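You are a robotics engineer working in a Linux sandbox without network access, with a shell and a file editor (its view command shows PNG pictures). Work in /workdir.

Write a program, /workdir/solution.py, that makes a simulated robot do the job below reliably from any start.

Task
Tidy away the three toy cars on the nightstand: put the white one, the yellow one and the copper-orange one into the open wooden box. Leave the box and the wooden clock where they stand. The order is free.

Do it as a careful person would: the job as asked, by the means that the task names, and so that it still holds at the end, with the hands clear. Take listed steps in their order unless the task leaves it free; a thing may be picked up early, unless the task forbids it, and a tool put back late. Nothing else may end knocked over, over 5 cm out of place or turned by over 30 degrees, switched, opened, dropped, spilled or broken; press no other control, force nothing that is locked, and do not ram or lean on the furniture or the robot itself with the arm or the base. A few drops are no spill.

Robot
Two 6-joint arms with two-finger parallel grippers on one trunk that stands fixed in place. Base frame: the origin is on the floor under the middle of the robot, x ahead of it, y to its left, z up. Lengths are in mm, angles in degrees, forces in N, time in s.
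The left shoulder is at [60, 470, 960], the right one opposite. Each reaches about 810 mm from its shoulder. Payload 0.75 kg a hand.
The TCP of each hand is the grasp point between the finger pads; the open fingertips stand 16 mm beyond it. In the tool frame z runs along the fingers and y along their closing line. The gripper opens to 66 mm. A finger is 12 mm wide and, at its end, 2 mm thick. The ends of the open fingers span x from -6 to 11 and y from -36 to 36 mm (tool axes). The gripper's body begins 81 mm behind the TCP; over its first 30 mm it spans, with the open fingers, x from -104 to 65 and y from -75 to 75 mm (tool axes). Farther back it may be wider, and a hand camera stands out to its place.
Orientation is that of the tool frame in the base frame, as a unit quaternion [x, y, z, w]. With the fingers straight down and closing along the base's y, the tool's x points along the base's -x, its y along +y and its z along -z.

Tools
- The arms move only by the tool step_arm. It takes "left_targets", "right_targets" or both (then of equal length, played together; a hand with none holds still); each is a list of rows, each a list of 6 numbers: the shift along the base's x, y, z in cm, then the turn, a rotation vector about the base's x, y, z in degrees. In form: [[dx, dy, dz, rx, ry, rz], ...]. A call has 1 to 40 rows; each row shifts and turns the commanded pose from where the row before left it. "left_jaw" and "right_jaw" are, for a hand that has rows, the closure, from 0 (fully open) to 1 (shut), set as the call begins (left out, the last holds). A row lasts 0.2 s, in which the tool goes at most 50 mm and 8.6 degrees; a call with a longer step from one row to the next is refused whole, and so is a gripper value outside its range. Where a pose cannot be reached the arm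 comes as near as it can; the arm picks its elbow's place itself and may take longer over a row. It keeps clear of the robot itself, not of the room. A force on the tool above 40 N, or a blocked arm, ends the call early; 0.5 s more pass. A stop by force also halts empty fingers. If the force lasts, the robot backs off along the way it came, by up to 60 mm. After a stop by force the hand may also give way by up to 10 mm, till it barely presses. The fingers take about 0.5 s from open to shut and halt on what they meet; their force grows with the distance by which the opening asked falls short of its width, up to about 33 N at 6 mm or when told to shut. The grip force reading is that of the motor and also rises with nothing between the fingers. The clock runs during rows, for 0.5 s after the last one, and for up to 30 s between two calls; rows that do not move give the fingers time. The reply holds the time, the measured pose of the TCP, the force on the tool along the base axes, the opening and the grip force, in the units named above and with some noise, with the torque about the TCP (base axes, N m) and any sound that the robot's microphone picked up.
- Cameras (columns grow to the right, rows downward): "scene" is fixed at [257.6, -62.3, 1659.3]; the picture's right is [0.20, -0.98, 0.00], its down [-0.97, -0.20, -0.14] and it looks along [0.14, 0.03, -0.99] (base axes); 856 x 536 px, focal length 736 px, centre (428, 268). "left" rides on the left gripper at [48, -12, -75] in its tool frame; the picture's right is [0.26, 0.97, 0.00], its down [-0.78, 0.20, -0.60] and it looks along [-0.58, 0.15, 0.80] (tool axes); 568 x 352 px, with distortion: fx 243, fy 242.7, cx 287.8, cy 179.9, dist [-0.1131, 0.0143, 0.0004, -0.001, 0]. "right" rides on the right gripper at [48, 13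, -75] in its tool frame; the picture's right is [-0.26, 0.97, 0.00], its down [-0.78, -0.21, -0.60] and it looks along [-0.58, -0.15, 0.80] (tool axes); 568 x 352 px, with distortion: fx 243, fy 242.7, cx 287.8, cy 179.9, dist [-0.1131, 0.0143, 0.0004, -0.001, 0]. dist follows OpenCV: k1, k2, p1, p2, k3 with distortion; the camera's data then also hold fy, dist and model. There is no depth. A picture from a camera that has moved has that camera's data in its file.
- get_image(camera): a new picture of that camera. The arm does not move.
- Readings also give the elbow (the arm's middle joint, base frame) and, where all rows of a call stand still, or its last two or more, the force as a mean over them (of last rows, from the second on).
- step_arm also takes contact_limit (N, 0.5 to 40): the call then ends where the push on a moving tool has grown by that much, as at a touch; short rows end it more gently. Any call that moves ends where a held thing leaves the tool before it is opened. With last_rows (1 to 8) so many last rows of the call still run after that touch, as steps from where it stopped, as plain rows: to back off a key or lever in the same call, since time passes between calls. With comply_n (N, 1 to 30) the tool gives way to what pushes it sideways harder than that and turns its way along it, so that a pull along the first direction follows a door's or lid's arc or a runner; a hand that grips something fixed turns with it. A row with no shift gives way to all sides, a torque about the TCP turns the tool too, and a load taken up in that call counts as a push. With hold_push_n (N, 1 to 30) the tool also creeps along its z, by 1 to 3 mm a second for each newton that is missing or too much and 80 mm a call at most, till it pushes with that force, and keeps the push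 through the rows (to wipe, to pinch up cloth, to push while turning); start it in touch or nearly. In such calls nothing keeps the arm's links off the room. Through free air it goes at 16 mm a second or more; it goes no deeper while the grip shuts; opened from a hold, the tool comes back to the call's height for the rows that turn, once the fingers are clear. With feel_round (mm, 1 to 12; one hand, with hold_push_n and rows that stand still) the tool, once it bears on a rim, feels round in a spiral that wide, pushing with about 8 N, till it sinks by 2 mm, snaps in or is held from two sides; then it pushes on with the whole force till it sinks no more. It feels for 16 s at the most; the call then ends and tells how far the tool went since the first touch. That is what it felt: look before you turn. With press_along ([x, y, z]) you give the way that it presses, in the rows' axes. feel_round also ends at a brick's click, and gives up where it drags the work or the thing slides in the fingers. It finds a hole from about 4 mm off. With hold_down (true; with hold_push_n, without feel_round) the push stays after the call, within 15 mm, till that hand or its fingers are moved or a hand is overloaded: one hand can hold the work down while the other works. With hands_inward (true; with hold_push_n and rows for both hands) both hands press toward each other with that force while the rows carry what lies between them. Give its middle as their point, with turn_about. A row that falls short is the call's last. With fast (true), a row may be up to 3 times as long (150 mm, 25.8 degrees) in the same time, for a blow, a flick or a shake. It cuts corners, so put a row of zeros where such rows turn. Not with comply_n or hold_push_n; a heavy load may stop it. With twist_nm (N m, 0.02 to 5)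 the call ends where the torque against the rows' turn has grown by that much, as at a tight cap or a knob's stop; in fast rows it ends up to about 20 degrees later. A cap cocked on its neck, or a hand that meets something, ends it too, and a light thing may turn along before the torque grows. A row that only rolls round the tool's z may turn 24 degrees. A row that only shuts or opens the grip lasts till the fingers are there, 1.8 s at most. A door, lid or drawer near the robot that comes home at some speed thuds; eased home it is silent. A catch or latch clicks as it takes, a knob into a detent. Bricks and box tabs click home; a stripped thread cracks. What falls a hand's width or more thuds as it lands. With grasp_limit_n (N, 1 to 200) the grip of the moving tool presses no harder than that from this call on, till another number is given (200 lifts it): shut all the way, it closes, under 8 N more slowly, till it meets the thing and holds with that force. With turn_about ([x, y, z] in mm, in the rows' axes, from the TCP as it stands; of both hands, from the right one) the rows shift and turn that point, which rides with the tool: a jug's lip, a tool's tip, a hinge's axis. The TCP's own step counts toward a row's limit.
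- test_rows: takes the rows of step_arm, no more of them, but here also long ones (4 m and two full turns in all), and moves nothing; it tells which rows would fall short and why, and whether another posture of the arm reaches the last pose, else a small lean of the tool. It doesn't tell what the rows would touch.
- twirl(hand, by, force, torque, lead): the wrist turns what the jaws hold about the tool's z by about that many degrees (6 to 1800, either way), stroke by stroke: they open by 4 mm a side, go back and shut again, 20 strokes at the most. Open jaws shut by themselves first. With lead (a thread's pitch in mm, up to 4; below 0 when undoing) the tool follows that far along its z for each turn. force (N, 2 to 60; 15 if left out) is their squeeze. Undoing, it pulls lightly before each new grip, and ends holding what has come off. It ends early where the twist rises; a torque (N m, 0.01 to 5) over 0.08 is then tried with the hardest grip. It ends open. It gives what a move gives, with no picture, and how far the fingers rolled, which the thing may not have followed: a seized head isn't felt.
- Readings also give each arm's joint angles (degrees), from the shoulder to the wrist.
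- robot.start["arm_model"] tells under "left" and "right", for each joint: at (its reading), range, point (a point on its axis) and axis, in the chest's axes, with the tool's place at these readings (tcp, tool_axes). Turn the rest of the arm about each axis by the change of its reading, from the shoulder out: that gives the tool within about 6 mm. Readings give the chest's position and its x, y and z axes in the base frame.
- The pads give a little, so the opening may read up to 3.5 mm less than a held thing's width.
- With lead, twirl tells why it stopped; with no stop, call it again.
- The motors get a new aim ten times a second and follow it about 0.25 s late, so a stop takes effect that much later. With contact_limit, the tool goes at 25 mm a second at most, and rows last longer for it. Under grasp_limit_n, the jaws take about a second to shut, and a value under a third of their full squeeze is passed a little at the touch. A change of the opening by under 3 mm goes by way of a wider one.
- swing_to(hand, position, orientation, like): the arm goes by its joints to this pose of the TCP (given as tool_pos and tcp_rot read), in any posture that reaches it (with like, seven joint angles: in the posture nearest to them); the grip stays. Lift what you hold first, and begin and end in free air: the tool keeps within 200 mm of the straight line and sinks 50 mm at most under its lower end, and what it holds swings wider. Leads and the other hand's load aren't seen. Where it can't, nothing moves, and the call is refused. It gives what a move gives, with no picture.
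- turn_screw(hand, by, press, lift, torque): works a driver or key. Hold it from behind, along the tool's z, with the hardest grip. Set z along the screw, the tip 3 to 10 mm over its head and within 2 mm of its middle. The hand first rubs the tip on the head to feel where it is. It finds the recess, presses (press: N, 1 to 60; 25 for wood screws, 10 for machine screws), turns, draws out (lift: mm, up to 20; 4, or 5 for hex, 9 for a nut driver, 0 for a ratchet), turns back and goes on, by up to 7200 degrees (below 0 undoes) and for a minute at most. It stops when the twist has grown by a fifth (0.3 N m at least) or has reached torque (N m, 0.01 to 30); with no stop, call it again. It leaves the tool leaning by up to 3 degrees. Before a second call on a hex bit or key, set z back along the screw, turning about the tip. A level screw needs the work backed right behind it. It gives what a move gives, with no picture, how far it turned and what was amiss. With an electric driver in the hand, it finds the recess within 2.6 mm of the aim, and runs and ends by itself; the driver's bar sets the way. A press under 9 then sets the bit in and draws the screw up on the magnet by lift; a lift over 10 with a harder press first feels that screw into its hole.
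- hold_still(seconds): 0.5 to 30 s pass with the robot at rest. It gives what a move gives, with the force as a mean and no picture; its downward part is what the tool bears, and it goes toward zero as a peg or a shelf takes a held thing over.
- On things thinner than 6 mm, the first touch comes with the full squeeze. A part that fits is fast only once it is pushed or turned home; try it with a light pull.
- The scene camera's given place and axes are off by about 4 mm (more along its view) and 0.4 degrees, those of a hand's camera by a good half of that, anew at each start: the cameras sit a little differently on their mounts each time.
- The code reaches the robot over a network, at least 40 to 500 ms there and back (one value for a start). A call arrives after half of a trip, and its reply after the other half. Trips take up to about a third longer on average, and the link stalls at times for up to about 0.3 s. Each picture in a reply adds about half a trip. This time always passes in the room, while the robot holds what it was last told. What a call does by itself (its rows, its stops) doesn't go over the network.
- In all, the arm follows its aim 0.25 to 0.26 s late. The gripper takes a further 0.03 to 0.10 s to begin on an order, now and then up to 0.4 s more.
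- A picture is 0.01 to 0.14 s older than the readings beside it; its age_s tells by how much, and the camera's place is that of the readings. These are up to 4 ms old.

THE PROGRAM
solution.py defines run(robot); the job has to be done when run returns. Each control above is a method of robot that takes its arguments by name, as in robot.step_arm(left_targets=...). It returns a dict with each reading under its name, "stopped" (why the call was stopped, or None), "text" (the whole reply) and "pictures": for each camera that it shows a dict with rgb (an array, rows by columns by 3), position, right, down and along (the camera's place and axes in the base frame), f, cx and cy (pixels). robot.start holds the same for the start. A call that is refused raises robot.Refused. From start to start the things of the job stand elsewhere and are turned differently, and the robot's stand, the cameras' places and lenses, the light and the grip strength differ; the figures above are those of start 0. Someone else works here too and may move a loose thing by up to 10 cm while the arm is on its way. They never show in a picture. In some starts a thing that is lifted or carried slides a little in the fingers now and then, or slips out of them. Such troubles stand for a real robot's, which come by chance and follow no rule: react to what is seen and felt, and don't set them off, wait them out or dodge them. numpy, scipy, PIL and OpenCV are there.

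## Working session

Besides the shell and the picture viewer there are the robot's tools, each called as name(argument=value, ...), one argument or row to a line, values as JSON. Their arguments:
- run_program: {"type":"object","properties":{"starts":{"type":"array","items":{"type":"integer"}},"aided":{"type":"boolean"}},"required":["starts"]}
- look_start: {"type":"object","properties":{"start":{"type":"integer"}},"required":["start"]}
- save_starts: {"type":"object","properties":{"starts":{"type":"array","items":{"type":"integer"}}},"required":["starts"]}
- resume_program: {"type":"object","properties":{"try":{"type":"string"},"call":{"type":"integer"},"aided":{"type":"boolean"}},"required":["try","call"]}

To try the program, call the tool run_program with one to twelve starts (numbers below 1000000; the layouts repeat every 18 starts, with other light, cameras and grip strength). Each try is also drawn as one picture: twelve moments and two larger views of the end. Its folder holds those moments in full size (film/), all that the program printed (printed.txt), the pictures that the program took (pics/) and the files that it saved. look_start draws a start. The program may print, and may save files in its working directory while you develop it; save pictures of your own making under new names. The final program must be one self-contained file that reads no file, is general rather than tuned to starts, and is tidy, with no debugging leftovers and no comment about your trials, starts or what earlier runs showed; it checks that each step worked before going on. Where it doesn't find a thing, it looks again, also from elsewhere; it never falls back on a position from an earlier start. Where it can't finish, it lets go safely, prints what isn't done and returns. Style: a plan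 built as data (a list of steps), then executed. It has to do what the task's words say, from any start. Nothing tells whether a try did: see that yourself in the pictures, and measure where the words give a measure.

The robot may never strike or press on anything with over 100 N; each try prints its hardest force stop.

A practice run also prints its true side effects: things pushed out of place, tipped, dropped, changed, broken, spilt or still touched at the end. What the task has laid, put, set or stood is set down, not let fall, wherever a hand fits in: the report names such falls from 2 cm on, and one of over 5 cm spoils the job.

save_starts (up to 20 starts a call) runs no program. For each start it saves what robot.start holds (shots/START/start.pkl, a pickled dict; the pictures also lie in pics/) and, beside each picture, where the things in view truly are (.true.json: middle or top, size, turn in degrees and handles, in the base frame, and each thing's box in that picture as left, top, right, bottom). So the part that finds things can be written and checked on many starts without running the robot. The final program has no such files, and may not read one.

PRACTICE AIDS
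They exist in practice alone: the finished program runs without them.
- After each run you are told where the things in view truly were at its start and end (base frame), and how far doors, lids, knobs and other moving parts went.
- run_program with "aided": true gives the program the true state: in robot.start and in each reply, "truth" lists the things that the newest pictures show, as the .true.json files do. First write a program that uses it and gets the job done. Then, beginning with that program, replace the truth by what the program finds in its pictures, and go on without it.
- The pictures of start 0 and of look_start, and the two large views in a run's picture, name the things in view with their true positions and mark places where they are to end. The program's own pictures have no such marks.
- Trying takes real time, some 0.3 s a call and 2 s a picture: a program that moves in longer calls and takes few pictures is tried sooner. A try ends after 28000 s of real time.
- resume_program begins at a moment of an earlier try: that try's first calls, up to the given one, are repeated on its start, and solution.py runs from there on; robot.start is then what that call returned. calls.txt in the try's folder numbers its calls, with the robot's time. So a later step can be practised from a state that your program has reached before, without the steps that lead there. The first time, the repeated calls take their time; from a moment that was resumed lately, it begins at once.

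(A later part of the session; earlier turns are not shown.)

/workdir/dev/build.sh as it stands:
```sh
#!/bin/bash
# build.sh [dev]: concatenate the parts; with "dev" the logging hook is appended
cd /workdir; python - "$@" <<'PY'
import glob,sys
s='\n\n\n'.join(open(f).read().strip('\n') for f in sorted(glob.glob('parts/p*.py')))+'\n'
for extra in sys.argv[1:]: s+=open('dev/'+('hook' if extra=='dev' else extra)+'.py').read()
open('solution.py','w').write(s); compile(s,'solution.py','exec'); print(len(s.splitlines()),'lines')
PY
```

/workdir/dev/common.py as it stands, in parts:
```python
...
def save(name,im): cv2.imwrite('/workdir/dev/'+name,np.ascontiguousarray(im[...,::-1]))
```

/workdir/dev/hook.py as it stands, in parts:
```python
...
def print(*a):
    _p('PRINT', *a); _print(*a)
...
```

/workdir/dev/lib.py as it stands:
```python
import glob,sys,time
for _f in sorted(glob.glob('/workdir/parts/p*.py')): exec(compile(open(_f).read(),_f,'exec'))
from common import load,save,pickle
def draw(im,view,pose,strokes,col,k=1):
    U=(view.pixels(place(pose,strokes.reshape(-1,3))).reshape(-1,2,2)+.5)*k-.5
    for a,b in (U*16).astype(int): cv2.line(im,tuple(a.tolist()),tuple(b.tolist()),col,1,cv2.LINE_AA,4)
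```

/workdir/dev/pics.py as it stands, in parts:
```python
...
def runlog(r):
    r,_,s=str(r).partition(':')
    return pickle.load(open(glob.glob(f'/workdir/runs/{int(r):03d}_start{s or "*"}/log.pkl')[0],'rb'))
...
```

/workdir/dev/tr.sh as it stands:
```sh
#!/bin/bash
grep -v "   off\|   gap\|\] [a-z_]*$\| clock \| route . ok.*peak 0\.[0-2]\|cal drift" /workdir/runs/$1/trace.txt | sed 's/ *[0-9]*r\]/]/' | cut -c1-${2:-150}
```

run_program(
  starts=[403,905,900,918,959,953,952,907],
  aided=true,
)

```text
start 403: the program ran to its end; ended at 406 s after 200 calls; force stops 0; side effects: none; picture: runs/036_start403/film.png
truly, at the start (base frame, mm): toy car middle [354.0, -84.0, 703.0], turned 108.0 degrees; wooden box middle [514.0, -128.0, 724.0], turned -16.0 degrees; toy car middle [518.0, 57.0, 703.0], turned -61.0 degrees; toy car middle [521.0, -307.0, 703.0], turned -161.0 degrees; wooden clock middle [616.0, -340.0, 791.0], turned -90.0 degrees; front wheel middle [501.0, -314.0, 697.0], turned to 0.0 degrees (shut 0.0, open 360.0); rear wheel middle [541.0, -300.0, 697.0], turned to 0.0 degrees (shut 0.0, open 360.0); front wheel middle [347.0, -64.0, 697.0], turned to 0.0 degrees (shut 0.0, open 360.0); cage pendant middle [470.0, -130.0, 1248.0], turned -90.0 degrees; rear wheel middle [508.0, 75.0, 697.0], turned to -0.0 degrees (shut 0.0, open 360.0); rear wheel middle [361.0, -104.0, 697.0], turned to 0.0 degrees (shut 0.0, open 360.0); front wheel middle [528.0, 39.0, 697.0], turned to -0.0 degrees (shut 0.0, open 360.0)
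truly, at the end (base frame, mm): toy car middle [526.0, -145.0, 711.0], turned 161.0 degrees; wooden box middle [511.0, -131.0, 724.0], turned -16.0 degrees; toy car middle [517.0, -78.0, 711.0], turned 72.0 degrees; toy car middle [479.0, -165.0, 711.0], turned -62.0 degrees; wooden clock middle [616.0, -340.0, 791.0], turned -90.0 degrees
truly, parts that move: front wheel turns from 0 (shut) to 360 (open) degrees: 0 at the start, 0 to 0 on the way, 0 at the end; rear wheel turns from 0 (shut) to 360 (open) degrees: 0 at the start, 0 to 0 on the way, 0 at the end; front wheel turns from 0 (shut) to 360 (open) degrees: 0 at the start, 0 to 0.3 on the way, 0.3 at the end; rear wheel turns from 0 (shut) to 360 (open) degrees: -0 at the start, -0 to -0 on the way, -0 at the end; rear wheel turns from 0 (shut) to 360 (open) degrees: 0 at the start, 0 to 0 on the way, 0 at the end; front wheel turns from 0 (shut) to 360 (open) degrees: -0 at the start, -0 to -0 on the way, -0 at the end; front wheel turns from 0 (shut) to 360 (open) degrees: 0 at the start, 0 to 14.7 on the way, 14.7 at the end; rear wheel turns from 0 (shut) to 360 (open) degrees: 0 at the start, -47.1 to 0 on the way, -47.1 at the end
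All three cars are set down in the box.

start 905: the program ran to its end; ended at 621 s after 335 calls; force stops 0; side effects: none; picture: runs/036_start905/film.png
truly, at the start (base frame, mm): toy car middle [300.0, 39.0, 703.0], turned -136.0 degrees; wooden box middle [414.0, -141.0, 724.0], turned 95.0 degrees; toy car middle [466.0, 46.0, 703.0], turned -56.0 degrees; toy car middle [437.0, -394.0, 703.0], turned 36.0 degrees; rear wheel middle [315.0, 54.0, 697.0], turned to 0.0 degrees (shut 0.0, open 360.0); cage pendant middle [470.0, -130.0, 1248.0], turned -90.0 degrees; front wheel middle [285.0, 24.0, 697.0], turned to 0.0 degrees (shut 0.0, open 360.0); rear wheel middle [454.0, 63.0, 697.0], turned to -0.0 degrees (shut 0.0, open 360.0); front wheel middle [478.0, 29.0, 697.0], turned to -0.0 degrees (shut 0.0, open 360.0); rear wheel middle [420.0, -406.0, 697.0], turned to 0.0 degrees (shut 0.0, open 360.0); front wheel middle [454.0, -382.0, 697.0], turned to 0.0 degrees (shut 0.0, open 360.0); wooden clock middle [616.0, -327.0, 791.0], turned -90.0 degrees
truly, at the end (base frame, mm): toy car middle [470.0, -132.0, 711.0], turned 177.0 degrees; wooden box middle [414.0, -141.0, 724.0], turned 95.0 degrees; toy car middle [371.0, -147.0, 711.0], turned -99.0 degrees; toy car middle [410.0, -143.0, 707.0], turned 95.0 degrees; wooden clock middle [616.0, -327.0, 791.0], turned -90.0 degrees; front wheel middle [368.0, -168.0, 705.0], turned to 49.9 degrees (shut 0.0, open 360.0); rear wheel middle [412.0, -164.0, 713.0], turned to -49.5 degrees (shut 0.0, open 360.0); rear wheel middle [375.0, -126.0, 705.0], turned to -8.1 degrees (shut 0.0, open 360.0); front wheel middle [408.0, -122.0, 712.0], turned to 138.5 degrees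 (shut 0.0, open 360.0); cage pendant middle [470.0, -130.0, 1248.0], turned -90.0 degrees; front wheel middle [449.0, -130.0, 705.0], turned to 58.6 degrees (shut 0.0, open 360.0); rear wheel middle [491.0, -133.0, 705.0], turned to -98.3 degrees (shut 0.0, open 360.0)
truly, parts that move: rear wheel turns from 0 (shut) to 360 (open) degrees: 0 at the start, 0 to 0 on the way, 0 at the end; front wheel turns from 0 (shut) to 360 (open) degrees: 0 at the start, 0 to 0 on the way, 0 at the end; rear wheel turns from 0 (shut) to 360 (open) degrees: -0 at the start, -0 to -0 on the way, -0 at the end; front wheel turns from 0 (shut) to 360 (open) degrees: -0 at the start, -0 to -0 on the way, -0 at the end; rear wheel turns from 0 (shut) to 360 (open) degrees: 0 at the start, 0 to 0 on the way, 0 at the end; front wheel turns from 0 (shut) to 360 (open) degrees: 0 at the start, 0 to 0 on the way, 0 at the end; top nightstand drawer slides from 0 (shut) to 250 (open) mm: -0 at the start, -0 to -0 on the way, -0 at the end; middle nightstand drawer slides from 0 (shut) to 250 (open) mm: 0 at the start, 0 to 0 on the way, 0 at the end
Trouble: the yellow car slipped out of the fingers
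Trouble: the yellow car slipped out of the fingers
Trouble: the copper car slipped out of the fingers
All three cars are set down in the box.

start 900: the program ran to its end; ended at 423 s after 197 calls; force stops 0; side effects: none; picture: runs/036_start900/film.png
truly, at the start (base frame, mm): toy car middle [396.0, 11.0, 703.0], turned -129.0 degrees; wooden box middle [441.0, -136.0, 724.0], turned 80.0 degrees; toy car middle [485.0, 61.0, 703.0], turned 144.0 degrees; toy car middle [486.0, -292.0, 703.0], turned -104.0 degrees; rear wheel middle [409.0, 27.0, 697.0], turned to 0.0 degrees (shut 0.0, open 360.0); front wheel middle [383.0, -5.0, 697.0], turned to 0.0 degrees (shut 0.0, open 360.0); front wheel middle [468.0, 73.0, 697.0], turned to -0.0 degrees (shut 0.0, open 360.0); cage pendant middle [520.0, -130.0, 1248.0], turned -90.0 degrees; rear wheel middle [502.0, 49.0, 697.0], turned to -0.0 degrees (shut 0.0, open 360.0); rear wheel middle [491.0, -272.0, 697.0], turned to 0.0 degrees (shut 0.0, open 360.0); front wheel middle [481.0, -313.0, 697.0], turned to 0.0 degrees (shut 0.0, open 360.0)
truly, at the end (base frame, mm): toy car middle [461.0, -140.0, 711.0], turned -82.0 degrees; wooden box middle [443.0, -136.0, 724.0], turned 80.0 degrees; toy car middle [516.0, -137.0, 711.0], turned -73.0 degrees; toy car middle [403.0, -119.0, 711.0], turned -105.0 degrees; wooden clock middle [603.0, -372.0, 791.0], turned -90.0 degrees
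truly, parts that move: rear wheel turns from 0 (shut) to 360 (open) degrees: 0 at the start, 0 to 0 on the way, 0 at the end; front wheel turns from 0 (shut) to 360 (open) degrees: 0 at the start, 0 to 0 on the way, 0 at the end; front wheel turns from 0 (shut) to 360 (open) degrees: -0 at the start, -0 to -0 on the way, -0 at the end; rear wheel turns from 0 (shut) to 360 (open) degrees: -0 at the start, -0 to -0 on the way, -0 at the end; rear wheel turns from 0 (shut) to 360 (open) degrees: 0 at the start, 0 to 0 on the way, 0 at the end; front wheel turns from 0 (shut) to 360 (open) degrees: 0 at the start, 0 to 0 on the way, 0 at the end; rear wheel turns from 0 (shut) to 360 (open) degrees: 0 at the start, -815.5 to 19.1 on the way, -815.5 at the end; front wheel turns from 0 (shut) to 360 (open) degrees: 0 at the start, -816.4 to 57.4 on the way, -816.4 at the end
Trouble: the copper car is not where it should be
All three cars are set down in the box.

start 918: the program ran to its end; ended at 622 s after 272 calls; force stops 0; side effects: none; picture: runs/036_start918/film.png
truly, at the start (base frame, mm): toy car middle [396.0, 11.0, 703.0], turned -129.0 degrees; wooden box middle [441.0, -136.0, 724.0], turned 80.0 degrees; toy car middle [485.0, 61.0, 703.0], turned 144.0 degrees; toy car middle [486.0, -292.0, 703.0], turned -104.0 degrees; front wheel middle [383.0, -5.0, 697.0], turned to 0.0 degrees (shut 0.0, open 360.0); rear wheel middle [409.0, 27.0, 697.0], turned to 0.0 degrees (shut 0.0, open 360.0); front wheel middle [468.0, 73.0, 697.0], turned to -0.0 degrees (shut 0.0, open 360.0); cage pendant middle [520.0, -130.0, 1248.0], turned -90.0 degrees; rear wheel middle [502.0, 49.0, 697.0], turned to -0.0 degrees (shut 0.0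, open 360.0); rear wheel middle [491.0, -272.0, 697.0], turned to 0.0 degrees (shut 0.0, open 360.0)
truly, at the end (base frame, mm): toy car middle [388.0, -122.0, 711.0], turned -90.0 degrees; wooden box middle [441.0, -136.0, 724.0], turned 80.0 degrees; toy car middle [497.0, -158.0, 711.0], turned 167.0 degrees; toy car middle [439.0, -123.0, 711.0], turned -97.0 degrees; wooden clock middle [603.0, -372.0, 791.0], turned -90.0 degrees; front wheel middle [388.0, -143.0, 705.0], turned to 12.9 degrees (shut 0.0, open 360.0); front wheel middle [436.0, -144.0, 705.0], turned to 12.6 degrees (shut 0.0, open 360.0); front wheel middle [477.0, -153.0, 705.0], turned to -42.0 degrees (shut 0.0, open 360.0)
truly, parts that move: front wheel turns from 0 (shut) to 360 (open) degrees: 0 at the start, 0 to 0 on the way, 0 at the end; rear wheel turns from 0 (shut) to 360 (open) degrees: 0 at the start, 0 to 0 on the way, 0 at the end; front wheel turns from 0 (shut) to 360 (open) degrees: -0 at the start, -0 to -0 on the way, -0 at the end; rear wheel turns from 0 (shut) to 360 (open) degrees: -0 at the start, -0 to -0 on the way, -0 at the end; rear wheel turns from 0 (shut) to 360 (open) degrees: 0 at the start, 0 to 0 on the way, 0 at the end; rear wheel turns from 0 (shut) to 360 (open) degrees: 0 at the start, -28 to 0 on the way, -28 at the end; front wheel turns from 0 (shut) to 360 (open) degrees: -0 at the start, -11.9 to 31.8 on the way, 12.6 at the end; front wheel turns from 0 (shut) to 360 (open) degrees: 0 at the start, 0 to 0 on the way, 0 at the end
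Trouble: the yellow car slipped out of the fingers
Trouble: the right arm was stopped: stopped in row 1 (right hand): the held thing left the tool; the commanded pose is now the measured one
Trouble: the right hand got a poor grip on the yellow car
Trouble: the white car may have been moved
All three cars are set down in the box.

start 959: the program ran to its end; ended at 455 s after 229 calls; force stops 0; side effects: none; picture: runs/036_start959/film.png
truly, at the start (base frame, mm): toy car middle [300.0, 39.0, 703.0], turned -136.0 degrees; wooden box middle [414.0, -141.0, 724.0], turned 95.0 degrees; toy car middle [466.0, 46.0, 703.0], turned -56.0 degrees; toy car middle [437.0, -394.0, 703.0], turned 36.0 degrees; cage pendant middle [470.0, -130.0, 1248.0], turned -90.0 degrees; wooden clock middle [616.0, -327.0, 791.0], turned -90.0 degrees; rear wheel middle [420.0, -406.0, 697.0], turned to 0.0 degrees (shut 0.0, open 360.0); front wheel middle [454.0, -382.0, 697.0], turned to 0.0 degrees (shut 0.0, open 360.0); front wheel middle [285.0, 24.0, 697.0], turned to 0.0 degrees (shut 0.0, open 360.0); rear wheel middle [315.0, 54.0, 697.0], turned to 0.0 degrees (shut 0.0, open 360.0); rear wheel middle [454.0, 63.0, 697.0], turned to -0.0 degrees (shut 0.0, open 360.0); front wheel middle [478.0, 29.0, 697.0], turned to -0.0 degrees (shut 0.0, open 360.0)
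truly, at the end (base frame, mm): toy car middle [461.0, -137.0, 711.0], turned -87.0 degrees; wooden box middle [414.0, -141.0, 724.0], turned 95.0 degrees; toy car middle [408.0, -126.0, 711.0], turned 102.0 degrees; toy car middle [360.0, -156.0, 711.0], turned 106.0 degrees; wooden clock middle [616.0, -327.0, 791.0], turned -90.0 degrees; rear wheel middle [366.0, -176.0, 705.0], turned to -5.5 degrees (shut 0.0, open 360.0); front wheel middle [355.0, -136.0, 705.0], turned to 21.1 degrees (shut 0.0, open 360.0); rear wheel middle [413.0, -147.0, 705.0], turned to -20.4 degrees (shut 0.0, open 360.0); front wheel middle [462.0, -158.0, 705.0], turned to 12.9 degrees (shut 0.0, open 360.0); cage pendant middle [470.0, -130.0, 1248.0], turned -90.0 degrees
truly, parts that move: rear wheel turns from 0 (shut) to 360 (open) degrees: 0 at the start, 0 to 0 on the way, 0 at the end; front wheel turns from 0 (shut) to 360 (open) degrees: 0 at the start, 0 to 0 on the way, 0 at the end; front wheel turns from 0 (shut) to 360 (open) degrees: 0 at the start, 0 to 0 on the way, 0 at the end; rear wheel turns from 0 (shut) to 360 (open) degrees: 0 at the start, 0 to 0 on the way, 0 at the end; rear wheel turns from 0 (shut) to 360 (open) degrees: -0 at the start, -0 to -0 on the way, -0 at the end; front wheel turns from 0 (shut) to 360 (open) degrees: -0 at the start, -0 to -0 on the way, -0 at the end; top nightstand drawer slides from 0 (shut) to 250 (open) mm: -0 at the start, -0 to -0 on the way, -0 at the end; front wheel turns from 0 (shut) to 360 (open) degrees: 0 at the start, 0 to 21.2 on the way, 21.2 at the end
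All three cars are set down in the box.

start 953: the program ran to its end; ended at 964 s after 337 calls; force stops 0; side effects: car copper on the floor; picture: runs/036_start953/film.png
truly, at the start (base frame, mm): toy car middle [339.0, 64.0, 703.0], turned 25.0 degrees; wooden box middle [374.0, -148.0, 724.0], turned -76.0 degrees; toy car middle [430.0, 44.0, 703.0], turned 63.0 degrees; toy car middle [445.0, -299.0, 703.0], turned 47.0 degrees; cage pendant middle [471.0, -124.0, 1248.0], turned -94.0 degrees; front wheel middle [440.0, 63.0, 697.0], turned to -0.0 degrees (shut 0.0, open 360.0); rear wheel middle [420.0, 25.0, 697.0], turned to -0.0 degrees (shut 0.0, open 360.0); front wheel middle [358.0, 73.0, 697.0], turned to 0.0 degrees (shut 0.0, open 360.0); rear wheel middle [320.0, 55.0, 697.0], turned to 0.0 degrees (shut 0.0, open 360.0); front wheel middle [459.0, -284.0, 697.0], turned to 0.0 degrees (shut 0.0, open 360.0); rear wheel middle [431.0, -314.0, 697.0], turned to 0.0 degrees (shut 0.0, open 360.0)
truly, at the end (base frame, mm): toy car middle [332.0, -158.0, 711.0], turned -90.0 degrees; wooden box middle [374.0, -148.0, 724.0], turned -76.0 degrees; toy car middle [377.0, -141.0, 711.0], turned 88.0 degrees; wooden clock middle [561.0, -372.0, 791.0], turned -90.0 degrees
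truly, parts that move: front wheel turns from 0 (shut) to 360 (open) degrees: -0 at the start, -0 to -0 on the way, -0 at the end; rear wheel turns from 0 (shut) to 360 (open) degrees: -0 at the start, -0 to -0 on the way, -0 at the end; front wheel turns from 0 (shut) to 360 (open) degrees: 0 at the start, 0 to 0 on the way, 0 at the end; rear wheel turns from 0 (shut) to 360 (open) degrees: 0 at the start, 0 to 0 on the way, 0 at the end; front wheel turns from 0 (shut) to 360 (open) degrees: 0 at the start, 0 to 0 on the way, 0 at the end; rear wheel turns from 0 (shut) to 360 (open) degrees: 0 at the start, 0 to 0 on the way, 0 at the end; rear wheel turns from 0 (shut) to 360 (open) degrees: 0 at the start, -4.7 to 0 on the way, -4.7 at the end; top nightstand drawer slides from 0 (shut) to 250 (open) mm: -0 at the start, -0 to -0 on the way, -0 at the end
Trouble: the copper car is not where it should be
Not done: the copper car is not seen in the box.

start 952: the program ran to its end; ended at 660 s after 284 calls; force stops 0; side effects: none; picture: runs/036_start952/film.png
truly, at the start (base frame, mm): toy car middle [361.0, 68.0, 703.0], turned -122.0 degrees; wooden box middle [424.0, -164.0, 724.0], turned 5.0 degrees; toy car middle [498.0, 45.0, 703.0], turned 6.0 degrees; toy car middle [455.0, -346.0, 703.0], turned -41.0 degrees; cage pendant middle [470.0, -130.0, 1248.0], turned -90.0 degrees; front wheel middle [350.0, 50.0, 697.0], turned to 0.0 degrees (shut 0.0, open 360.0); rear wheel middle [372.0, 86.0, 697.0], turned to 0.0 degrees (shut 0.0, open 360.0); rear wheel middle [477.0, 43.0, 697.0], turned to -0.0 degrees (shut 0.0, open 360.0); front wheel middle [519.0, 47.0, 697.0], turned to -0.0 degrees (shut 0.0, open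 360.0)
truly, at the end (base frame, mm): toy car middle [423.0, -215.0, 711.0], turned 161.0 degrees; wooden box middle [424.0, -163.0, 724.0], turned 5.0 degrees; toy car middle [436.0, -165.0, 711.0], turned 20.0 degrees; toy car middle [429.0, -121.0, 711.0], turned -173.0 degrees; wooden clock middle [575.0, -372.0, 791.0], turned -90.0 degrees; front wheel middle [403.0, -208.0, 705.0], turned to 17.0 degrees (shut 0.0, open 360.0); rear wheel middle [443.0, -222.0, 705.0], turned to -65.4 degrees (shut 0.0, open 360.0); rear wheel middle [417.0, -173.0, 705.0], turned to -2.7 degrees (shut 0.0, open 360.0)
truly, parts that move: front wheel turns from 0 (shut) to 360 (open) degrees: 0 at the start, 0 to 0 on the way, 0 at the end; rear wheel turns from 0 (shut) to 360 (open) degrees: 0 at the start, 0 to 0 on the way, 0 at the end; rear wheel turns from 0 (shut) to 360 (open) degrees: -0 at the start, -0 to -0 on the way, -0 at the end; front wheel turns from 0 (shut) to 360 (open) degrees: -0 at the start, -0 to -0 on the way, -0 at the end; rear wheel turns from 0 (shut) to 360 (open) degrees: 0 at the start, -65.4 to 0 on the way, -65.4 at the end; front wheel turns from 0 (shut) to 360 (open) degrees: 0 at the start, 0 to 17 on the way, 17 at the end; rear wheel turns from 0 (shut) to 360 (open) degrees: 0 at the start, 0 to 0 on the way, 0 at the end; front wheel turns from 0 (shut) to 360 (open) degrees: 0 at the start, 0 to 0 on the way, 0 at the end
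Trouble: the yellow car is not where it should be
All three cars are set down in the box.

start 907: the program ran to its end; ended at 736 s after 345 calls; force stops 0; side effects: none; picture: runs/036_start907/film.png
truly, at the start (base frame, mm): toy car middle [354.0, -84.0, 703.0], turned 108.0 degrees; wooden box middle [514.0, -128.0, 724.0], turned -16.0 degrees; toy car middle [518.0, 57.0, 703.0], turned -61.0 degrees; toy car middle [521.0, -307.0, 703.0], turned -161.0 degrees; cage pendant middle [470.0, -130.0, 1248.0], turned -90.0 degrees; front wheel middle [347.0, -64.0, 697.0], turned to 0.0 degrees (shut 0.0, open 360.0); rear wheel middle [508.0, 75.0, 697.0], turned to -0.0 degrees (shut 0.0, open 360.0); rear wheel middle [361.0, -104.0, 697.0], turned to 0.0 degrees (shut 0.0, open 360.0); front wheel middle [528.0, 39.0, 697.0], turned to -0.0 degrees (shut 0.0, open 360.0)
truly, at the end (base frame, mm): toy car middle [535.0, -140.0, 711.0], turned -5.0 degrees; wooden box middle [513.0, -129.0, 724.0], turned -15.0 degrees; toy car middle [511.0, -98.0, 707.0], turned 85.0 degrees; toy car middle [506.0, -177.0, 711.0], turned 169.0 degrees; wooden clock middle [616.0, -340.0, 791.0], turned -90.0 degrees
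truly, parts that move: front wheel turns from 0 (shut) to 360 (open) degrees: 0 at the start, 0 to 0 on the way, 0 at the end; rear wheel turns from 0 (shut) to 360 (open) degrees: -0 at the start, -0 to -0 on the way, -0 at the end; rear wheel turns from 0 (shut) to 360 (open) degrees: 0 at the start, 0 to 0 on the way, 0 at the end; front wheel turns from 0 (shut) to 360 (open) degrees: -0 at the start, -0 to -0 on the way, -0 at the end; rear wheel turns from 0 (shut) to 360 (open) degrees: -0 at the start, -0 to -0 on the way, -0 at the end; front wheel turns from 0 (shut) to 360 (open) degrees: 0 at the start, 0 to 33.2 on the way, 33.1 at the end; front wheel turns from 0 (shut) to 360 (open) degrees: 0 at the start, 0 to 0 on the way, 0 at the end; rear wheel turns from 0 (shut) to 360 (open) degrees: 0 at the start, 0 to 0 on the way, 0 at the end
Trouble: the white car slipped out of the fingers
Trouble: the white car is not where it should be
Trouble: the yellow car is not where it should be
Trouble: something holds the left hand back
Trouble: the copper car slipped out of the fingers
All three cars are set down in the box.
```

```bash
cd /workdir/dev; ./tr.sh 036_start953 190 | grep -v "cars r[1-9]" | head -90
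```

```text
[  1    0s]  room (472,-126,-1|12) err(1,-3|-74) stand (464,-179,691|3) 0.26
[  1    0s]  route l ok x0.02 L3 B999 K60 C999 o83 J7 peak 1.33 to [290. 386. 964.]
[  3   13s]  route r ok x0.01 L1 B999 K197 C999 o117 J-8 peak 440.22 to [ 301. -512.  964.]
[  7   23s]  room (470,-136,-0|-0)  stand (465,-185,691|0) 0.34
[  8   23s]  box (375,-151,691|104) err(1,-3|0) 0.37
[  8   23s]  cars r0 w (339,59,701|25) err(0,-5|-0) 0.67; y (446,-303,701|48) err(1,-4|1) 0.77; c (431,38,701|65) err(1,-6|2) 0.50;
[  8   23s] MOVE yellow right cost 0.29 skew -5 roll 0 tilt -10->-10 grip (445,-304,708|43) rest (372,-149,709|-80) BOX
[ 12   53s]  box (375,-151,691|104) err(1,-3|0) 0.37
[ 13   53s]  cars r0 y (445,-297,701|52) err(0,2|5) 0.86;
[ 13   53s]  sighted (445,-303,698|50) err(-0,-4|3) in tool [ 2.2 -5.5 70.2]
[ 15   58s]  cars r0 y (445,-301,701|50) err(0,-2|3) 0.83;
[ 15   58s]  sighted (445,-302,699|49) err(-0,-3|2) in tool [ 0.4 -0.8 30.6]
[ 15   58s] grip gripz 706.0 restz 716.7 tilt -10->-10 cost 0.23
[ 25   70s]    touch True z 708.5 3.5/8 2.6/7 2.9/11 0.2/18 -0.2/-2 -0.2/-6 -0.1/-8
[ 26   71s]    shut 0.0 -> 26.6
[ 30   79s]   load 0.74 moved [-2.6 -0.7 -2.4] yaw 1 pitch -3 err(-0,-2|3)
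[ 30   79s]  sighted box {'loose': True} (377,-148,687|106) err(3,-0|2) rim 0.26 n 147 moved [ 1.  3. -3.] tilt [-2.  -0.8]
[ 30   79s]  sighted box {'loose': False} (375,-151,691|105) err(1,-3|1) rim 0.22 n 147 moved [0. 0. 0.] tilt [0. 0.]
[ 31   84s] set_down gripz 706.0 restz 716.6 tilt -10->-12 cost 0.20
[ 43   98s]    touch True z 721.2 3.4/7 2.5/6 3.6/6 1.9/8 0.1/10 -0.1/-4 -0.2/-7 -0.1/-8 -0.1/-10 -0.1/-11
[ 47  105s]  cars r0 y (378,-145,709|89) err(1,-4|1) 0.85;
[ 47  105s]  sighted (378,-144,710|89) err(1,-3|1) in tool [-31.7 -12.1  84. ]
[ 47  105s]   PLACED wanted [ 4. -0.] error [ 1.7 -4.4] yaw 3
[ 50  112s]  box (375,-151,691|104) err(1,-3|0) 0.36
[ 50  112s]  cars r0 w (339,59,701|25) err(0,-5|-0) 0.66; y (378,-146,709|91) err(1,-5|3) 0.67; c (431,38,701|65) err(1,-6|2) 0.50;
[ 50  112s]   FAINT 0.55
[ 50  112s] MOVE copper left cost 0.58 skew 0 roll 0 tilt -10->-10 grip (431,39,708|-115) rest (370,8,701|20) TOW 50.0/0.0
[ 54  134s]  box (375,-151,691|104) err(1,-3|0) 0.37
[ 55  134s]  cars r0 c (436,27,701|63) err(6,-17|0) 0.79;
[ 55  134s]  sighted (431,38,700|64) err(1,-6|1) in tool [ 6.4 -9.5 66.2]
[ 57  138s]  cars r0 c (422,85,701|-157) err(83,21|-2) 0.14;
[ 57  138s]   FAINT 0.00
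[ 57  138s] PRINT Trouble: the copper car is not where it should be
[ 62  150s]  box (375,-151,691|104) err(1,-3|0) 0.37
[ 62  150s]  cars r0 w (339,59,701|24) err(0,-5|-1) 0.67; y (378,-146,709|91) err(1,-5|3) 0.67; c (279,-202,701|-98) err(-98,-61|-6) 0.19;
[ 62  150s]   FAINT 0.55
[ 68  172s]  cars r0 c (562,-310,701|30) err(185,-169|-58) 0.31;
[ 70  184s] MOVE white left cost 0.55 skew 0 roll 0 tilt 5->5 grip (340,59,707|24) rest (370,8,701|-160) TOW 50.0/0.0
[ 74  198s]  box (375,-151,691|104) err(1,-3|0) 0.36
[ 75  198s]  cars r0 w (339,64,701|26) err(-0,-0|1) 0.82;
[ 75  198s]  sighted (339,61,703|25) err(0,-3|-0) in tool [-0.1 -1.9 68.9]
[ 77  202s]  cars r0 w (339,60,701|25) err(-0,-4|0) 0.85;
[ 77  202s]  sighted (339,60,702|25) err(0,-4|0) in tool [ 1.  -0.4 32. ]
[ 77  202s] grip gripz 708.7 restz 715.5 tilt 5->5 cost 0.55
[ 89  216s]    touch True z 710.4 3.7/6 3.6/8 0.8/11 0.1/14 -0.3/-5 -0.1/-4 0.1/-7 -0.2/-5
[ 90  218s]    shut 0.0 -> 26.4
[101  236s]    touch True z 711.4 3.6/7 1.3/8 0.0/10 -0.1/-7 -0.2/-7 -0.2/-5 -0.3/-6
[105  242s]  cars r0 w (370,10,701|21) err(-0,-4|1) 0.78;
[105  242s]  sighted (370,11,702|20) err(0,-3|0) in tool [ 2.9  1.  75.3]
[108  249s]  box (375,-151,691|104) err(1,-3|0) 0.37
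[108  249s]  cars r0 w (370,9,701|20) err(-0,-5|0) 0.68; y (378,-146,709|91) err(1,-5|3) 0.67; c (414,-204,709|-164) err(37,-63|-72) 0.00;
[108  249s]   FAINT 0.55
[114  272s]  cars r0 c (336,-194,709|125) err(-41,-53|37) 0.31;
[122  298s]  cars r0 c (439,-72,709|29) err(62,69|-59) 0.34;
[128  318s]  cars r0 c (534,-338,701|-96) err(157,-197|-4) 0.29;
[135  343s]  cars r0 c (437,-92,709|-152) err(60,49|-60) 0.25;
[142  367s]  cars r0 c (317,-233,701|-166) err(-60,-92|-74) 0.22;
[148  390s]  cars r0 c (524,-295,701|160) err(147,-154|72) 0.26;
[155  414s]  cars r0 c (446,-121,709|101) err(69,20|13) 0.34;
[163  440s]  cars r0 c (400,-199,709|-157) err(23,-58|-65) 0.00;
[167  458s] MOVE white right cost 0.39 skew 0 roll 0 tilt 10->5 grip (369,9,708|-160) rest (329,-158,709|-86) BOX
[173  478s]  box (375,-151,691|104) err(1,-3|0) 0.34
[174  478s]  cars r0 w (367,14,701|21) err(-3,-0|1) 0.69;
[174  478s]  sighted (370,11,701|20) err(0,-3|-0) in tool [ 0.5  6.4 65.3]
[176  484s]  cars r0 w (372,11,701|20) err(2,-3|0) 0.65;
[176  484s]  sighted (372,10,700|20) err(2,-4|0) in tool [-1.6 -1.7 33.5]
[176  484s] grip gripz 706.5 restz 715.5 tilt 10->5 cost 0.21
[183  494s]    touch True z 713.9 2.4/8 0.5/11 0.1/14 -0.1/16 -1.4/-2
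[196  508s]    touch True z 713.2 2.1/8 0.0/12 0.5/17 -0.1/-6 0.0/-7 0.1/-6 0.0/-8 0.1/-9 -0.1/-6 -0.7/-9
[197  510s]    shut 0.0 -> 26.8
[201  519s]   load 0.69 moved [ 5.2 -0.1 -4.9] yaw -1 pitch 4 err(3,-5|-0)
[201  519s]  sighted box {'loose': True} (376,-154,689|104) err(2,-6|0) rim 0.28 n 135 moved [ 1. -3. -2.] tilt [0.8 0.1]
[201  519s]  sighted box {'loose': False} (376,-152,691|104) err(2,-4|0) rim 0.24 n 135 moved [ 0. -1.  0.] tilt [0. 0.]
[201  519s]  cars r0 y (379,-146,709|90) err(2,-5|2) 0.73;
[202  524s] set_down gripz 706.5 restz 716.1 tilt 10->10 cost 0.19
[214  541s]    touch True z 721.2 4.5/6 2.0/6 3.3/7 2.9/6 1.3/10 0.1/11 0.1/-6 -0.3/-9 -0.3/-9
[219  550s]  cars r0 w (334,-162,709|-90) err(2,-4|-0) 0.92;
[219  550s]  sighted (334,-162,708|-90) err(2,-4|0) in tool [-11.7 -14.   89.8]
[219  550s]   PLACED wanted [-1. 49.] error [ 1.9 -5.9] yaw -2
[222  557s]  box (375,-151,691|104) err(1,-3|0) 0.35
[222  557s]  cars r0 w (333,-161,709|-90) err(1,-3|0) 0.88; y (378,-146,709|90) err(1,-5|2) 0.66; c (333,-161,709|-90) err(1,-3|-0) 0.00;
[222  557s]   FAINT 0.86
[222  557s]   FAINT 0.55
[227  577s]  cars r0 c (438,-93,709|-154) err(61,48|-62) 0.25;
[234  600s]  cars r0 c (458,-198,701|18) err(81,-57|-70) 0.27;
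[239  619s]  cars r0 c (348,-97,709|15) err(-29,44|-73) -0.00;
[246  644s]  cars r0 c (535,-343,701|-87) err(158,-202|5) 0.31;
[255  677s]  cars r0 c (453,-140,709|-68) err(76,1|24) 0.24;
[262  703s]  cars r0 c (509,20,701|12) err(132,161|-76) 0.23;
[269  727s]  cars r0 c (378,-151,709|89) err(1,-10|1) 0.00;
```

View /workdir/runs/036_start953/film.png

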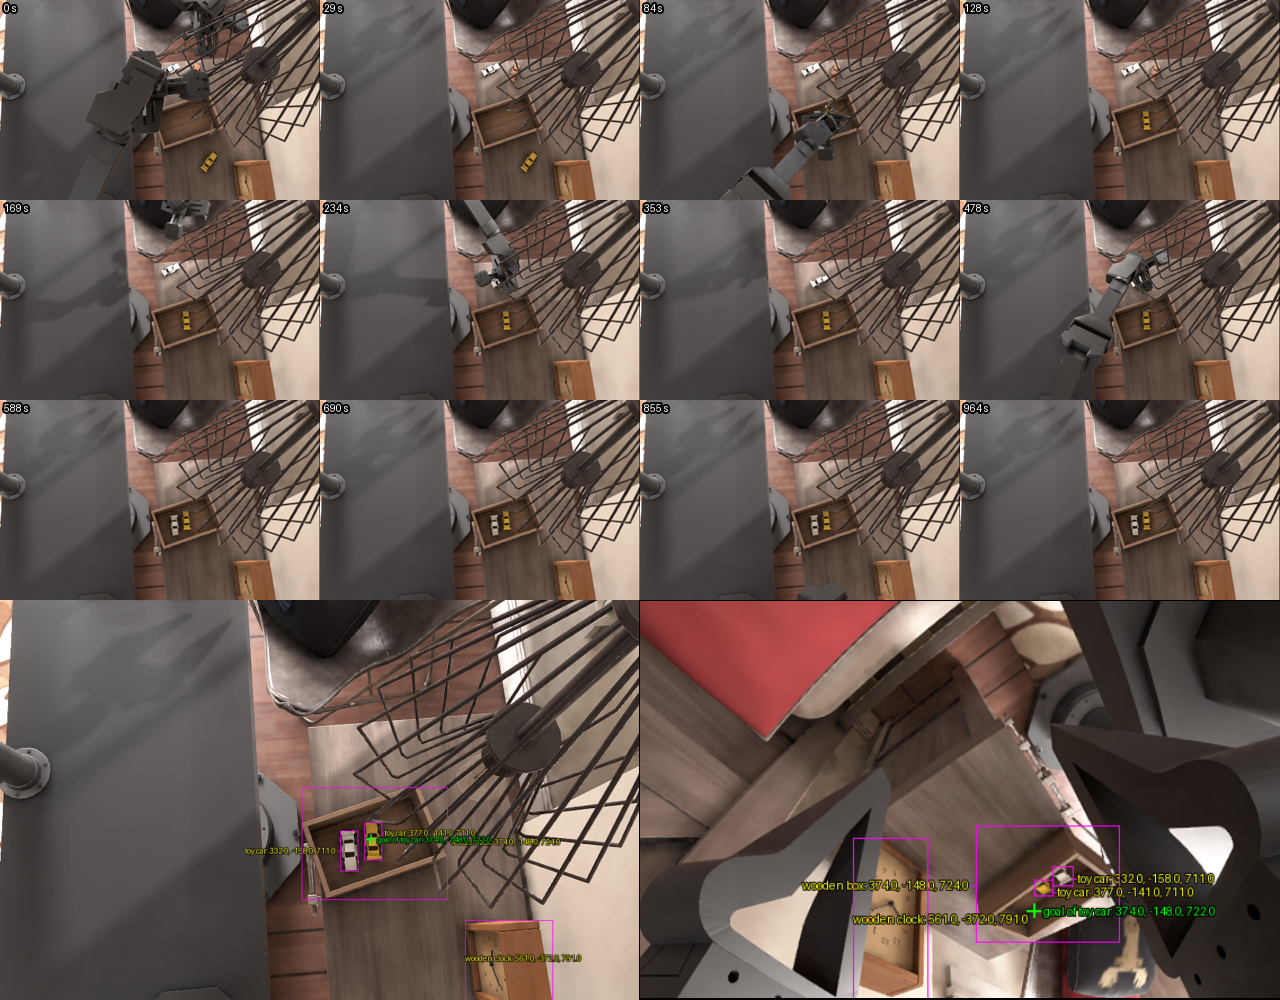

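```bash
cd /workdir/dev; export OMP_NUM_THREADS=1; cat pics.py | head -30; grep -E "^\[ 5[3-9]" ../runs/036_start953/trace.txt | cut -c1-200 | grep -v "cars r[1-9]"; python - <<'E'
from pics import *
L=runlog('36:953')
for i in range(53,59):
    n,kw,r=L[i]; print(i,n,{k:(np.round(v,1).tolist() if 'targets' in k else v) for k,v in kw.items() if k not in('world','hands','drift')} if i>53 else '', r.get('left_tool_pos'),r.get('left_force'), [ (t['name'],t['centre']) for t in r.get('truth') or [] if 'car' in t['name']])
    if i in (56,58): print(r['text'][:900])
save('z.png',np.hstack([L[i][2]['pictures']['left']['rgb'] for i in (55,57)]))
E
```

```text
# pics.py RUN [indices]: sheet of the pictures taken
from lib import *
def runlog(r):
    r,_,s=str(r).partition(':')
    return pickle.load(open(glob.glob(f'/workdir/runs/{int(r):03d}_start{s or "*"}/log.pkl')[0],'rb'))
if __name__=='__main__':
    log=runlog(sys.argv[1]); want=[int(a) for a in sys.argv[2:]]; ims=[]; last=None
    for i,(n,kw,r) in enumerate(log):
        if n!='get_image': continue
        K=[(t['centre'][:2],t['yaw']) for t in r.get('truth',[]) if 'clock' in t['name']]
        if not want:
            print(i,kw['camera'],kw.get('step'),K if K!=last else '',end='; '); last=K or last
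        if i in want:
            im=r['pictures'][kw['camera']]['rgb']
            if kw['camera']=='scene':
                v=View(r['pictures']['scene']); u=v.pixels(kw['world']['stand'][:3,3]).astype(int); x=int(np.clip(u[0]-284,0,856-568)); y=int(np.clip(u[1]-176,0,536-352)); im=im[y:y+352,x:x+568]
            im=im.copy(); cv2.putText(im,f"{i} {kw['camera']} {kw.get('step')}",(5,15),0,.5,(0,255,0)); ims.append(im)
    if ims:
        while len(ims)%3: ims.append(ims[0]*0)
        save('z.png',np.vstack([np.hstack(ims[i:i+3]) for i in range(0,len(ims),3)]))
[ 53  134s  206r]    off [-1.6 -1.8 -0.7] [-0.3  0.   0.1  0.2 -0.3 -0.9] gap 50.0
[ 53  134s  206r] watch_box
[ 54  134s  208r]  box (375,-151,691|104) err(1,-3|0) 0.37
[ 54  134s  208r] choose_grip
[ 55  134s  209r]  cars r0 c (436,27,701|63) err(6,-17|0) 0.79;
[ 55  134s  209r]   cal drift [ 5. -8.] [ 0.2  0.1  0.1  0.5  2.  -0.6] [-0.8 -0.6  0.1  3.1  1.5  1.9] rms [0.5 0.4 0.7 0.4]
[ 55  134s  209r]  sighted (431,38,700|64) err(1,-6|1) in tool [ 6.4 -9.5 66.2]
[ 55  134s  209r] close_in
[ 55  134s  210r]  route l ok x0.00 L98 B70 K313 C12 o148 J12 peak 0.04 to [433.  43. 730.]
[ 56  138s  211r]    off [ 0.6 -0.2  1.9] [-0.  -0.3  0.2  0.1 -0.1  0.5] gap 50.0
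[ 57  138s  212r]  cars r0 c (422,85,701|-157) err(83,21|-2) 0.14;
[ 57  138s  217r]   FAINT 0.00
[ 57  138s  217r] PRINT Trouble: the copper car is not where it should be
[ 57  138s  217r] draw_back
[ 58  142s  218r]    gap 50.0 -> 50.0
[ 58  142s  219r]  route l ok x0.00 L95 B70 K312 C12 o148 J12 peak 0.03 to [434.  47. 766.]
[ 59  144s  220r]    off [ 2.6 -2.3  1.9] [ 0.1  0.  -0.4 -0.2 -0.3 -0.1] gap 50.0
[ 59  144s  220r] draw_back
[ 59  144s  220r] park
[ 59  144s  220r]  route l ok x0.00 L94 B80 K317 C43 o117 J16 peak 0.00 to [295. 379. 964.]
53 step_arm  [428.9, 56.1, 766.2] [-16.3, 16.1, 4.5] [('toy car', [339.0, 64.0, 703.0]), ('toy car', [430.0, 44.0, 703.0]), ('toy car', [377.0, -141.0, 711.0])]
54 get_image {'camera': 'scene', 'step': 'watch_box'} None None [('toy car', [339.0, 64.0, 703.0]), ('toy car', [430.0, 44.0, 703.0]), ('toy car', [377.0, -141.0, 711.0])]
55 get_image {'camera': 'left', 'step': 'choose_grip'} None None [('toy car', [339.0, 64.0, 703.0]), ('toy car', [430.0, 44.0, 703.0]), ('toy car', [377.0, -141.0, 711.0])]
56 step_arm {'left_targets': [[0.4, -1.3, -1.4, -2.1, -1.2, -1.4], [-0.1, 0.0, -2.1, 0.5, -0.4, -1.1], [0.0, 0.0, 0.0, 0.0, 0.0, 0.0]], 'step': 'close_in'} [432.2, 43.1, 733.8] [-17.3, 17.9, 6.6] [('toy car', [339.0, 64.0, 703.0]), ('toy car', [522.0, 118.0, 678.0]), ('toy car', [377.0, -141.0, 711.0])]
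t: 137.8
left_tool_pos: [432.2, 43.1, 733.8]
left_tcp_rot: [-0.517, 0.85, -0.067, -0.07]
left_force: [-17.3, 17.9, 6.6]
left_wrist_torque: [0.22, 0.38, 0.02]
left_finger_gap: 50.0
left_grip_force: 0.1
left_joint angles: [45.6, 56.7, 0.0, 62.3, 11.6, 55.9, 102.0]
left_elbow: [259.2, 267.1, 1077.3]
right_tool_pos: [305.3, -522.4, 962.5]
right_tcp_rot: [0.745, 0.665, -0.043, -0.006]
right_force: [4.5, -0.4, -1.0]
right_wrist_torque: [0.02, -0.04, -0.01]
right_finger_gap: 38.6
right_grip_force: 0.1
right_joint angles: [-9.3, -14.7, 0.0, 124.9, -3.5, 73.4, 88.2]
right_elbow: [43.4, -466.9, 1268.0]
left joints allow a turn about the tool's z of: [270.0, -70.0]
chest position: [-0.1, 0.0, 959.9]
chest axes: [[1.0, 0.0, 0.0], [0.0, 1.0, 0.0], [0.0, 0.0, 1.0]]
57 get_image {'camera': 'left', 'step': 'close_in'} None None [('toy car', [339.0, 64.0, 703.0]), ('toy car', [520.0, 126.0, 153.0]), ('toy car', [377.0, -141.0, 711.0])]
58 step_arm {'left_targets': [[0.0, 0.0, 0.0, 0.0, 0.0, 0.0], [0.0, 0.0, 0.0, 0.0, 0.0, 0.0], [0.0, 0.0, 0.0, 0.0, 0.0, 0.0], [0.0, 0.0, 0.0, 0.0, 0.0, 0.0]], 'left_jaw': np.float64(0.24242424242424243), 'step': 'draw_back'} [432.8, 42.1, 733.9] [-10.8, 10.8, 5.1] [('toy car', [339.0, 64.0, 703.0]), ('toy car', [375.0, 92.0, 12.0]), ('toy car', [377.0, -141.0, 711.0])]
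t: 142.3
left_tool_pos: [432.8, 42.1, 733.9]
left_tcp_rot: [-0.517, 0.851, -0.068, -0.07]
left_force: [-10.8, 10.8, 5.1]
left_mean force: [-10.83, 11.87, 5.51]
left_wrist_torque: [0.16, 0.31, 0.01]
left_finger_gap: 50.0
left_grip_force: 0.1
left_joint angles: [45.6, 56.8, 0.0, 62.1, 11.6, 55.8, 102.0]
left_elbow: [263.6, 267.1, 1074.6]
right_tool_pos: [305.3, -522.4, 962.8]
right_tcp_rot: [0.745, 0.665, -0.043, -0.005]
right_force: [3.8, -0.2, -1.7]
right_mean force: [3.9, -0.05, -1.74]
right_wrist_torque: [-0.01, -0.02, -0.03]
right_finger_gap: 38.6
right_grip_force: 0.0
right_joint angles: [-9.3, -14.7, 0.0, 124.9, -3.5, 73.4, 88.2]
right_elbow: [42.0, -468.2, 1266.4]
left joints allow a turn about the tool's z of: [270.0, -70.0]
chest position: [-0.1, 0.0, 959.9]
chest axes: [[1.0, 0.0, 0.0], [0.0, 1.0, 0.0], [0.0, 0.0, 1.0]]
heard: thud
```

View /workdir/dev/z.png

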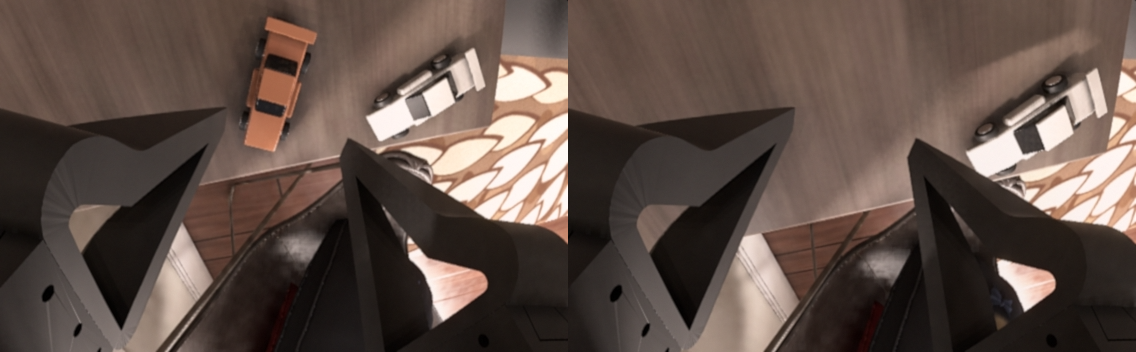

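```bash
cd /workdir/dev; grep -B14 -A8 "holds the left" ../runs/036_start907/trace.txt | grep -v "cars r[1-9]" | cut -c1-190; echo ------; grep -B12 -A3 -E "PRINT.*(held thing|poor grip)" ../runs/036_start918/trace.txt | grep -v "cars r[1-9]\|cal drift" | cut -c1-190
```

```text
[172  397s  440r]    gap 50.0 -> 50.2
[172  397s  440r]  route l ok x0.00 L103 B59 K284 C41 o95 J16 peak 0.00 to [510.  82. 766.]
[174  403s  442r]    off [-1.7  3.5  2.3] [ 0.2 -1.1  1.9 -0.4 -1.   0.5] gap 50.2
[174  403s  442r] watch_box
[175  403s  443r]  box (523,-125,691|165) err(10,4|-0) 0.23
[175  403s  443r] choose_grip
[176  403s  444r]  cars r0 c (531,56,701|-61) err(13,-1|-0) 0.72;
[176  403s  445r]  sighted (530,57,704|-61) err(12,-0|-0) in tool [-16.9   4.9  71.2]
[176  403s  445r] close_in
[176  403s  446r]  route l ok x0.00 L108 B41 K276 C11 o83 J11 peak 0.04 to [525.  66. 733.]
[177  407s  447r]    off [ 1.2  0.5 -4. ] [-0.   0.8 -0.9  0.7  0.5 -0.1] gap 50.2
[178  408s  447r]    off [ 2.  -1.6  5.3] [ 0.  -0.5 -0.  -0.2 -0.2  0.1] gap 50.2
[179  410s  448r]    off [-2.4  2.2 -6.2] [ 0.1  0.6  0.  -0.1  0.3  0.1] gap 50.2
[180  411s  448r]    off [ 4.7 -5.2  4.9] [-0.2  0.5 -2.   0.5  0.8 -1. ] gap 50.2
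[180  411s  448r] PRINT Trouble: something holds the left hand back
[180  411s  448r] draw_back
[181  412s  449r]    gap 50.2 -> 50.2
[181  412s  450r]  route l ok x0.00 L108 B38 K272 C13 o80 J10 peak 0.02 to [508.  86. 768.]
[182  414s  451r]    off [-1.7 -0.4  0.2] [-0.1 -0.4  0.7 -0.1 -0.6  0. ] gap 50.2
[182  414s  451r] draw_back
[182  414s  451r] park
[182  414s  451r]  route l ok x0.00 L106 B62 K289 C39 o99 J18 peak 0.00 to [299. 387. 964.]
[184  420s  453r]    off [ 0.6  0.6 -0.7] [ 0.1  0.   0.1  0.1 -0.2  0. ] gap 50.2
------
[ 45  117s  143r] check_grip
[ 45  117s  143r] lift
[ 46  119s  144r]    off [2.4 0.4 1.6] [-0.  -0.1 -0.2  0.1 -0.2 -0.2] gap 26.3
[ 46  119s  144r] carry
[ 46  119s  146r]  route r ok x0.01 L69 B32 K33 C124 o143 J8 peak 0.15 to [ 431. -128.  802.]
[ 47  122s  149r] PRINT Trouble: the yellow car slipped out of the fingers
[ 47  122s  149r] draw_back
[ 47  122s  149r] draw_back
[ 47  122s  149r] park
[ 47  122s  149r] park
[ 47  122s  149r]  route r ok x0.00 L88 B53 K75 C81 o117 J10 peak 0.00 to [ 298. -468.  964.]
[ 48  124s  150r] STOPPED stopped in row 1 (right hand): the held thing left the tool; the commanded pose is now the measured one
[ 49  125s  150r] PRINT Trouble: the right arm was stopped: stopped in row 1 (right hand): the held thing left the tool; the commanded pose is now the measured one
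[ 49  125s  150r] draw_back
[ 49  125s  150r] draw_back
[ 49  125s  150r] park
--
[ 61  165s  220r] grip gripz 710.9 restz 717.6 tilt -15->-21 cost 0.16
[ 62  169s  221r]    off [-0.6  0.1  0.3] [ 0.1 -0.2  0.3 -0.3 -0.3  0.2] gap 50.1
[ 71  178s  224r]    touch True z 710.0 4.1/8 3.1/8 3.1/8 1.5/6 1.4/11 0.1/17 -0.2/-3 -0.5/-6
[ 72  180s  225r]    shut 0.0 -> 13.8
[ 72  180s  225r] check_grip
[ 73  180s  226r]   load 0.25 moved [ 2.7  1.1 -2.8] yaw 1 pitch -7 err(-9,8|-20)
[ 73  180s  227r]   load 0.25 moved [-1.2  1.1 -0.7] yaw -7 pitch 7 err(-7,5|-4)
[ 73  180s  227r]   load 0.18 moved [25.9 -2.1 -4.1] yaw -0 pitch 13 err(-32,15|27)
[ 73  180s  228r]   load 0.25 moved [-0.   0.8 -1. ] yaw 2 pitch 5 err(-7,7|-20)
[ 73  180s  228r]   load 0.29 moved [-3.   1.6 -3.6] yaw -7 pitch 15 err(-5,5|-5)
[ 73  180s  229r]   load 0.17 moved [12.3 -0.9 -3.3] yaw -1 pitch -29 err(-18,11|30)
[ 74  184s  230r]    gap 50.0 -> 50.1
[ 74  184s  230r] PRINT Trouble: the right hand got a poor grip on the yellow car
[ 74  184s  230r] draw_back
[ 74  184s  230r] draw_back
[ 75  186s  231r]    gap 50.1 -> 50.1
```

```bash
cd /workdir/dev; ./build.sh; grep -n -i -E "pickle|open\(|truth|trial|DEV ONLY|start [0-9]" ../solution.py; md5sum ../solution.py
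```

```text
1943 lines
b6542a59892cf9ddbffc21a4df8d4aac  ../solution.py
```

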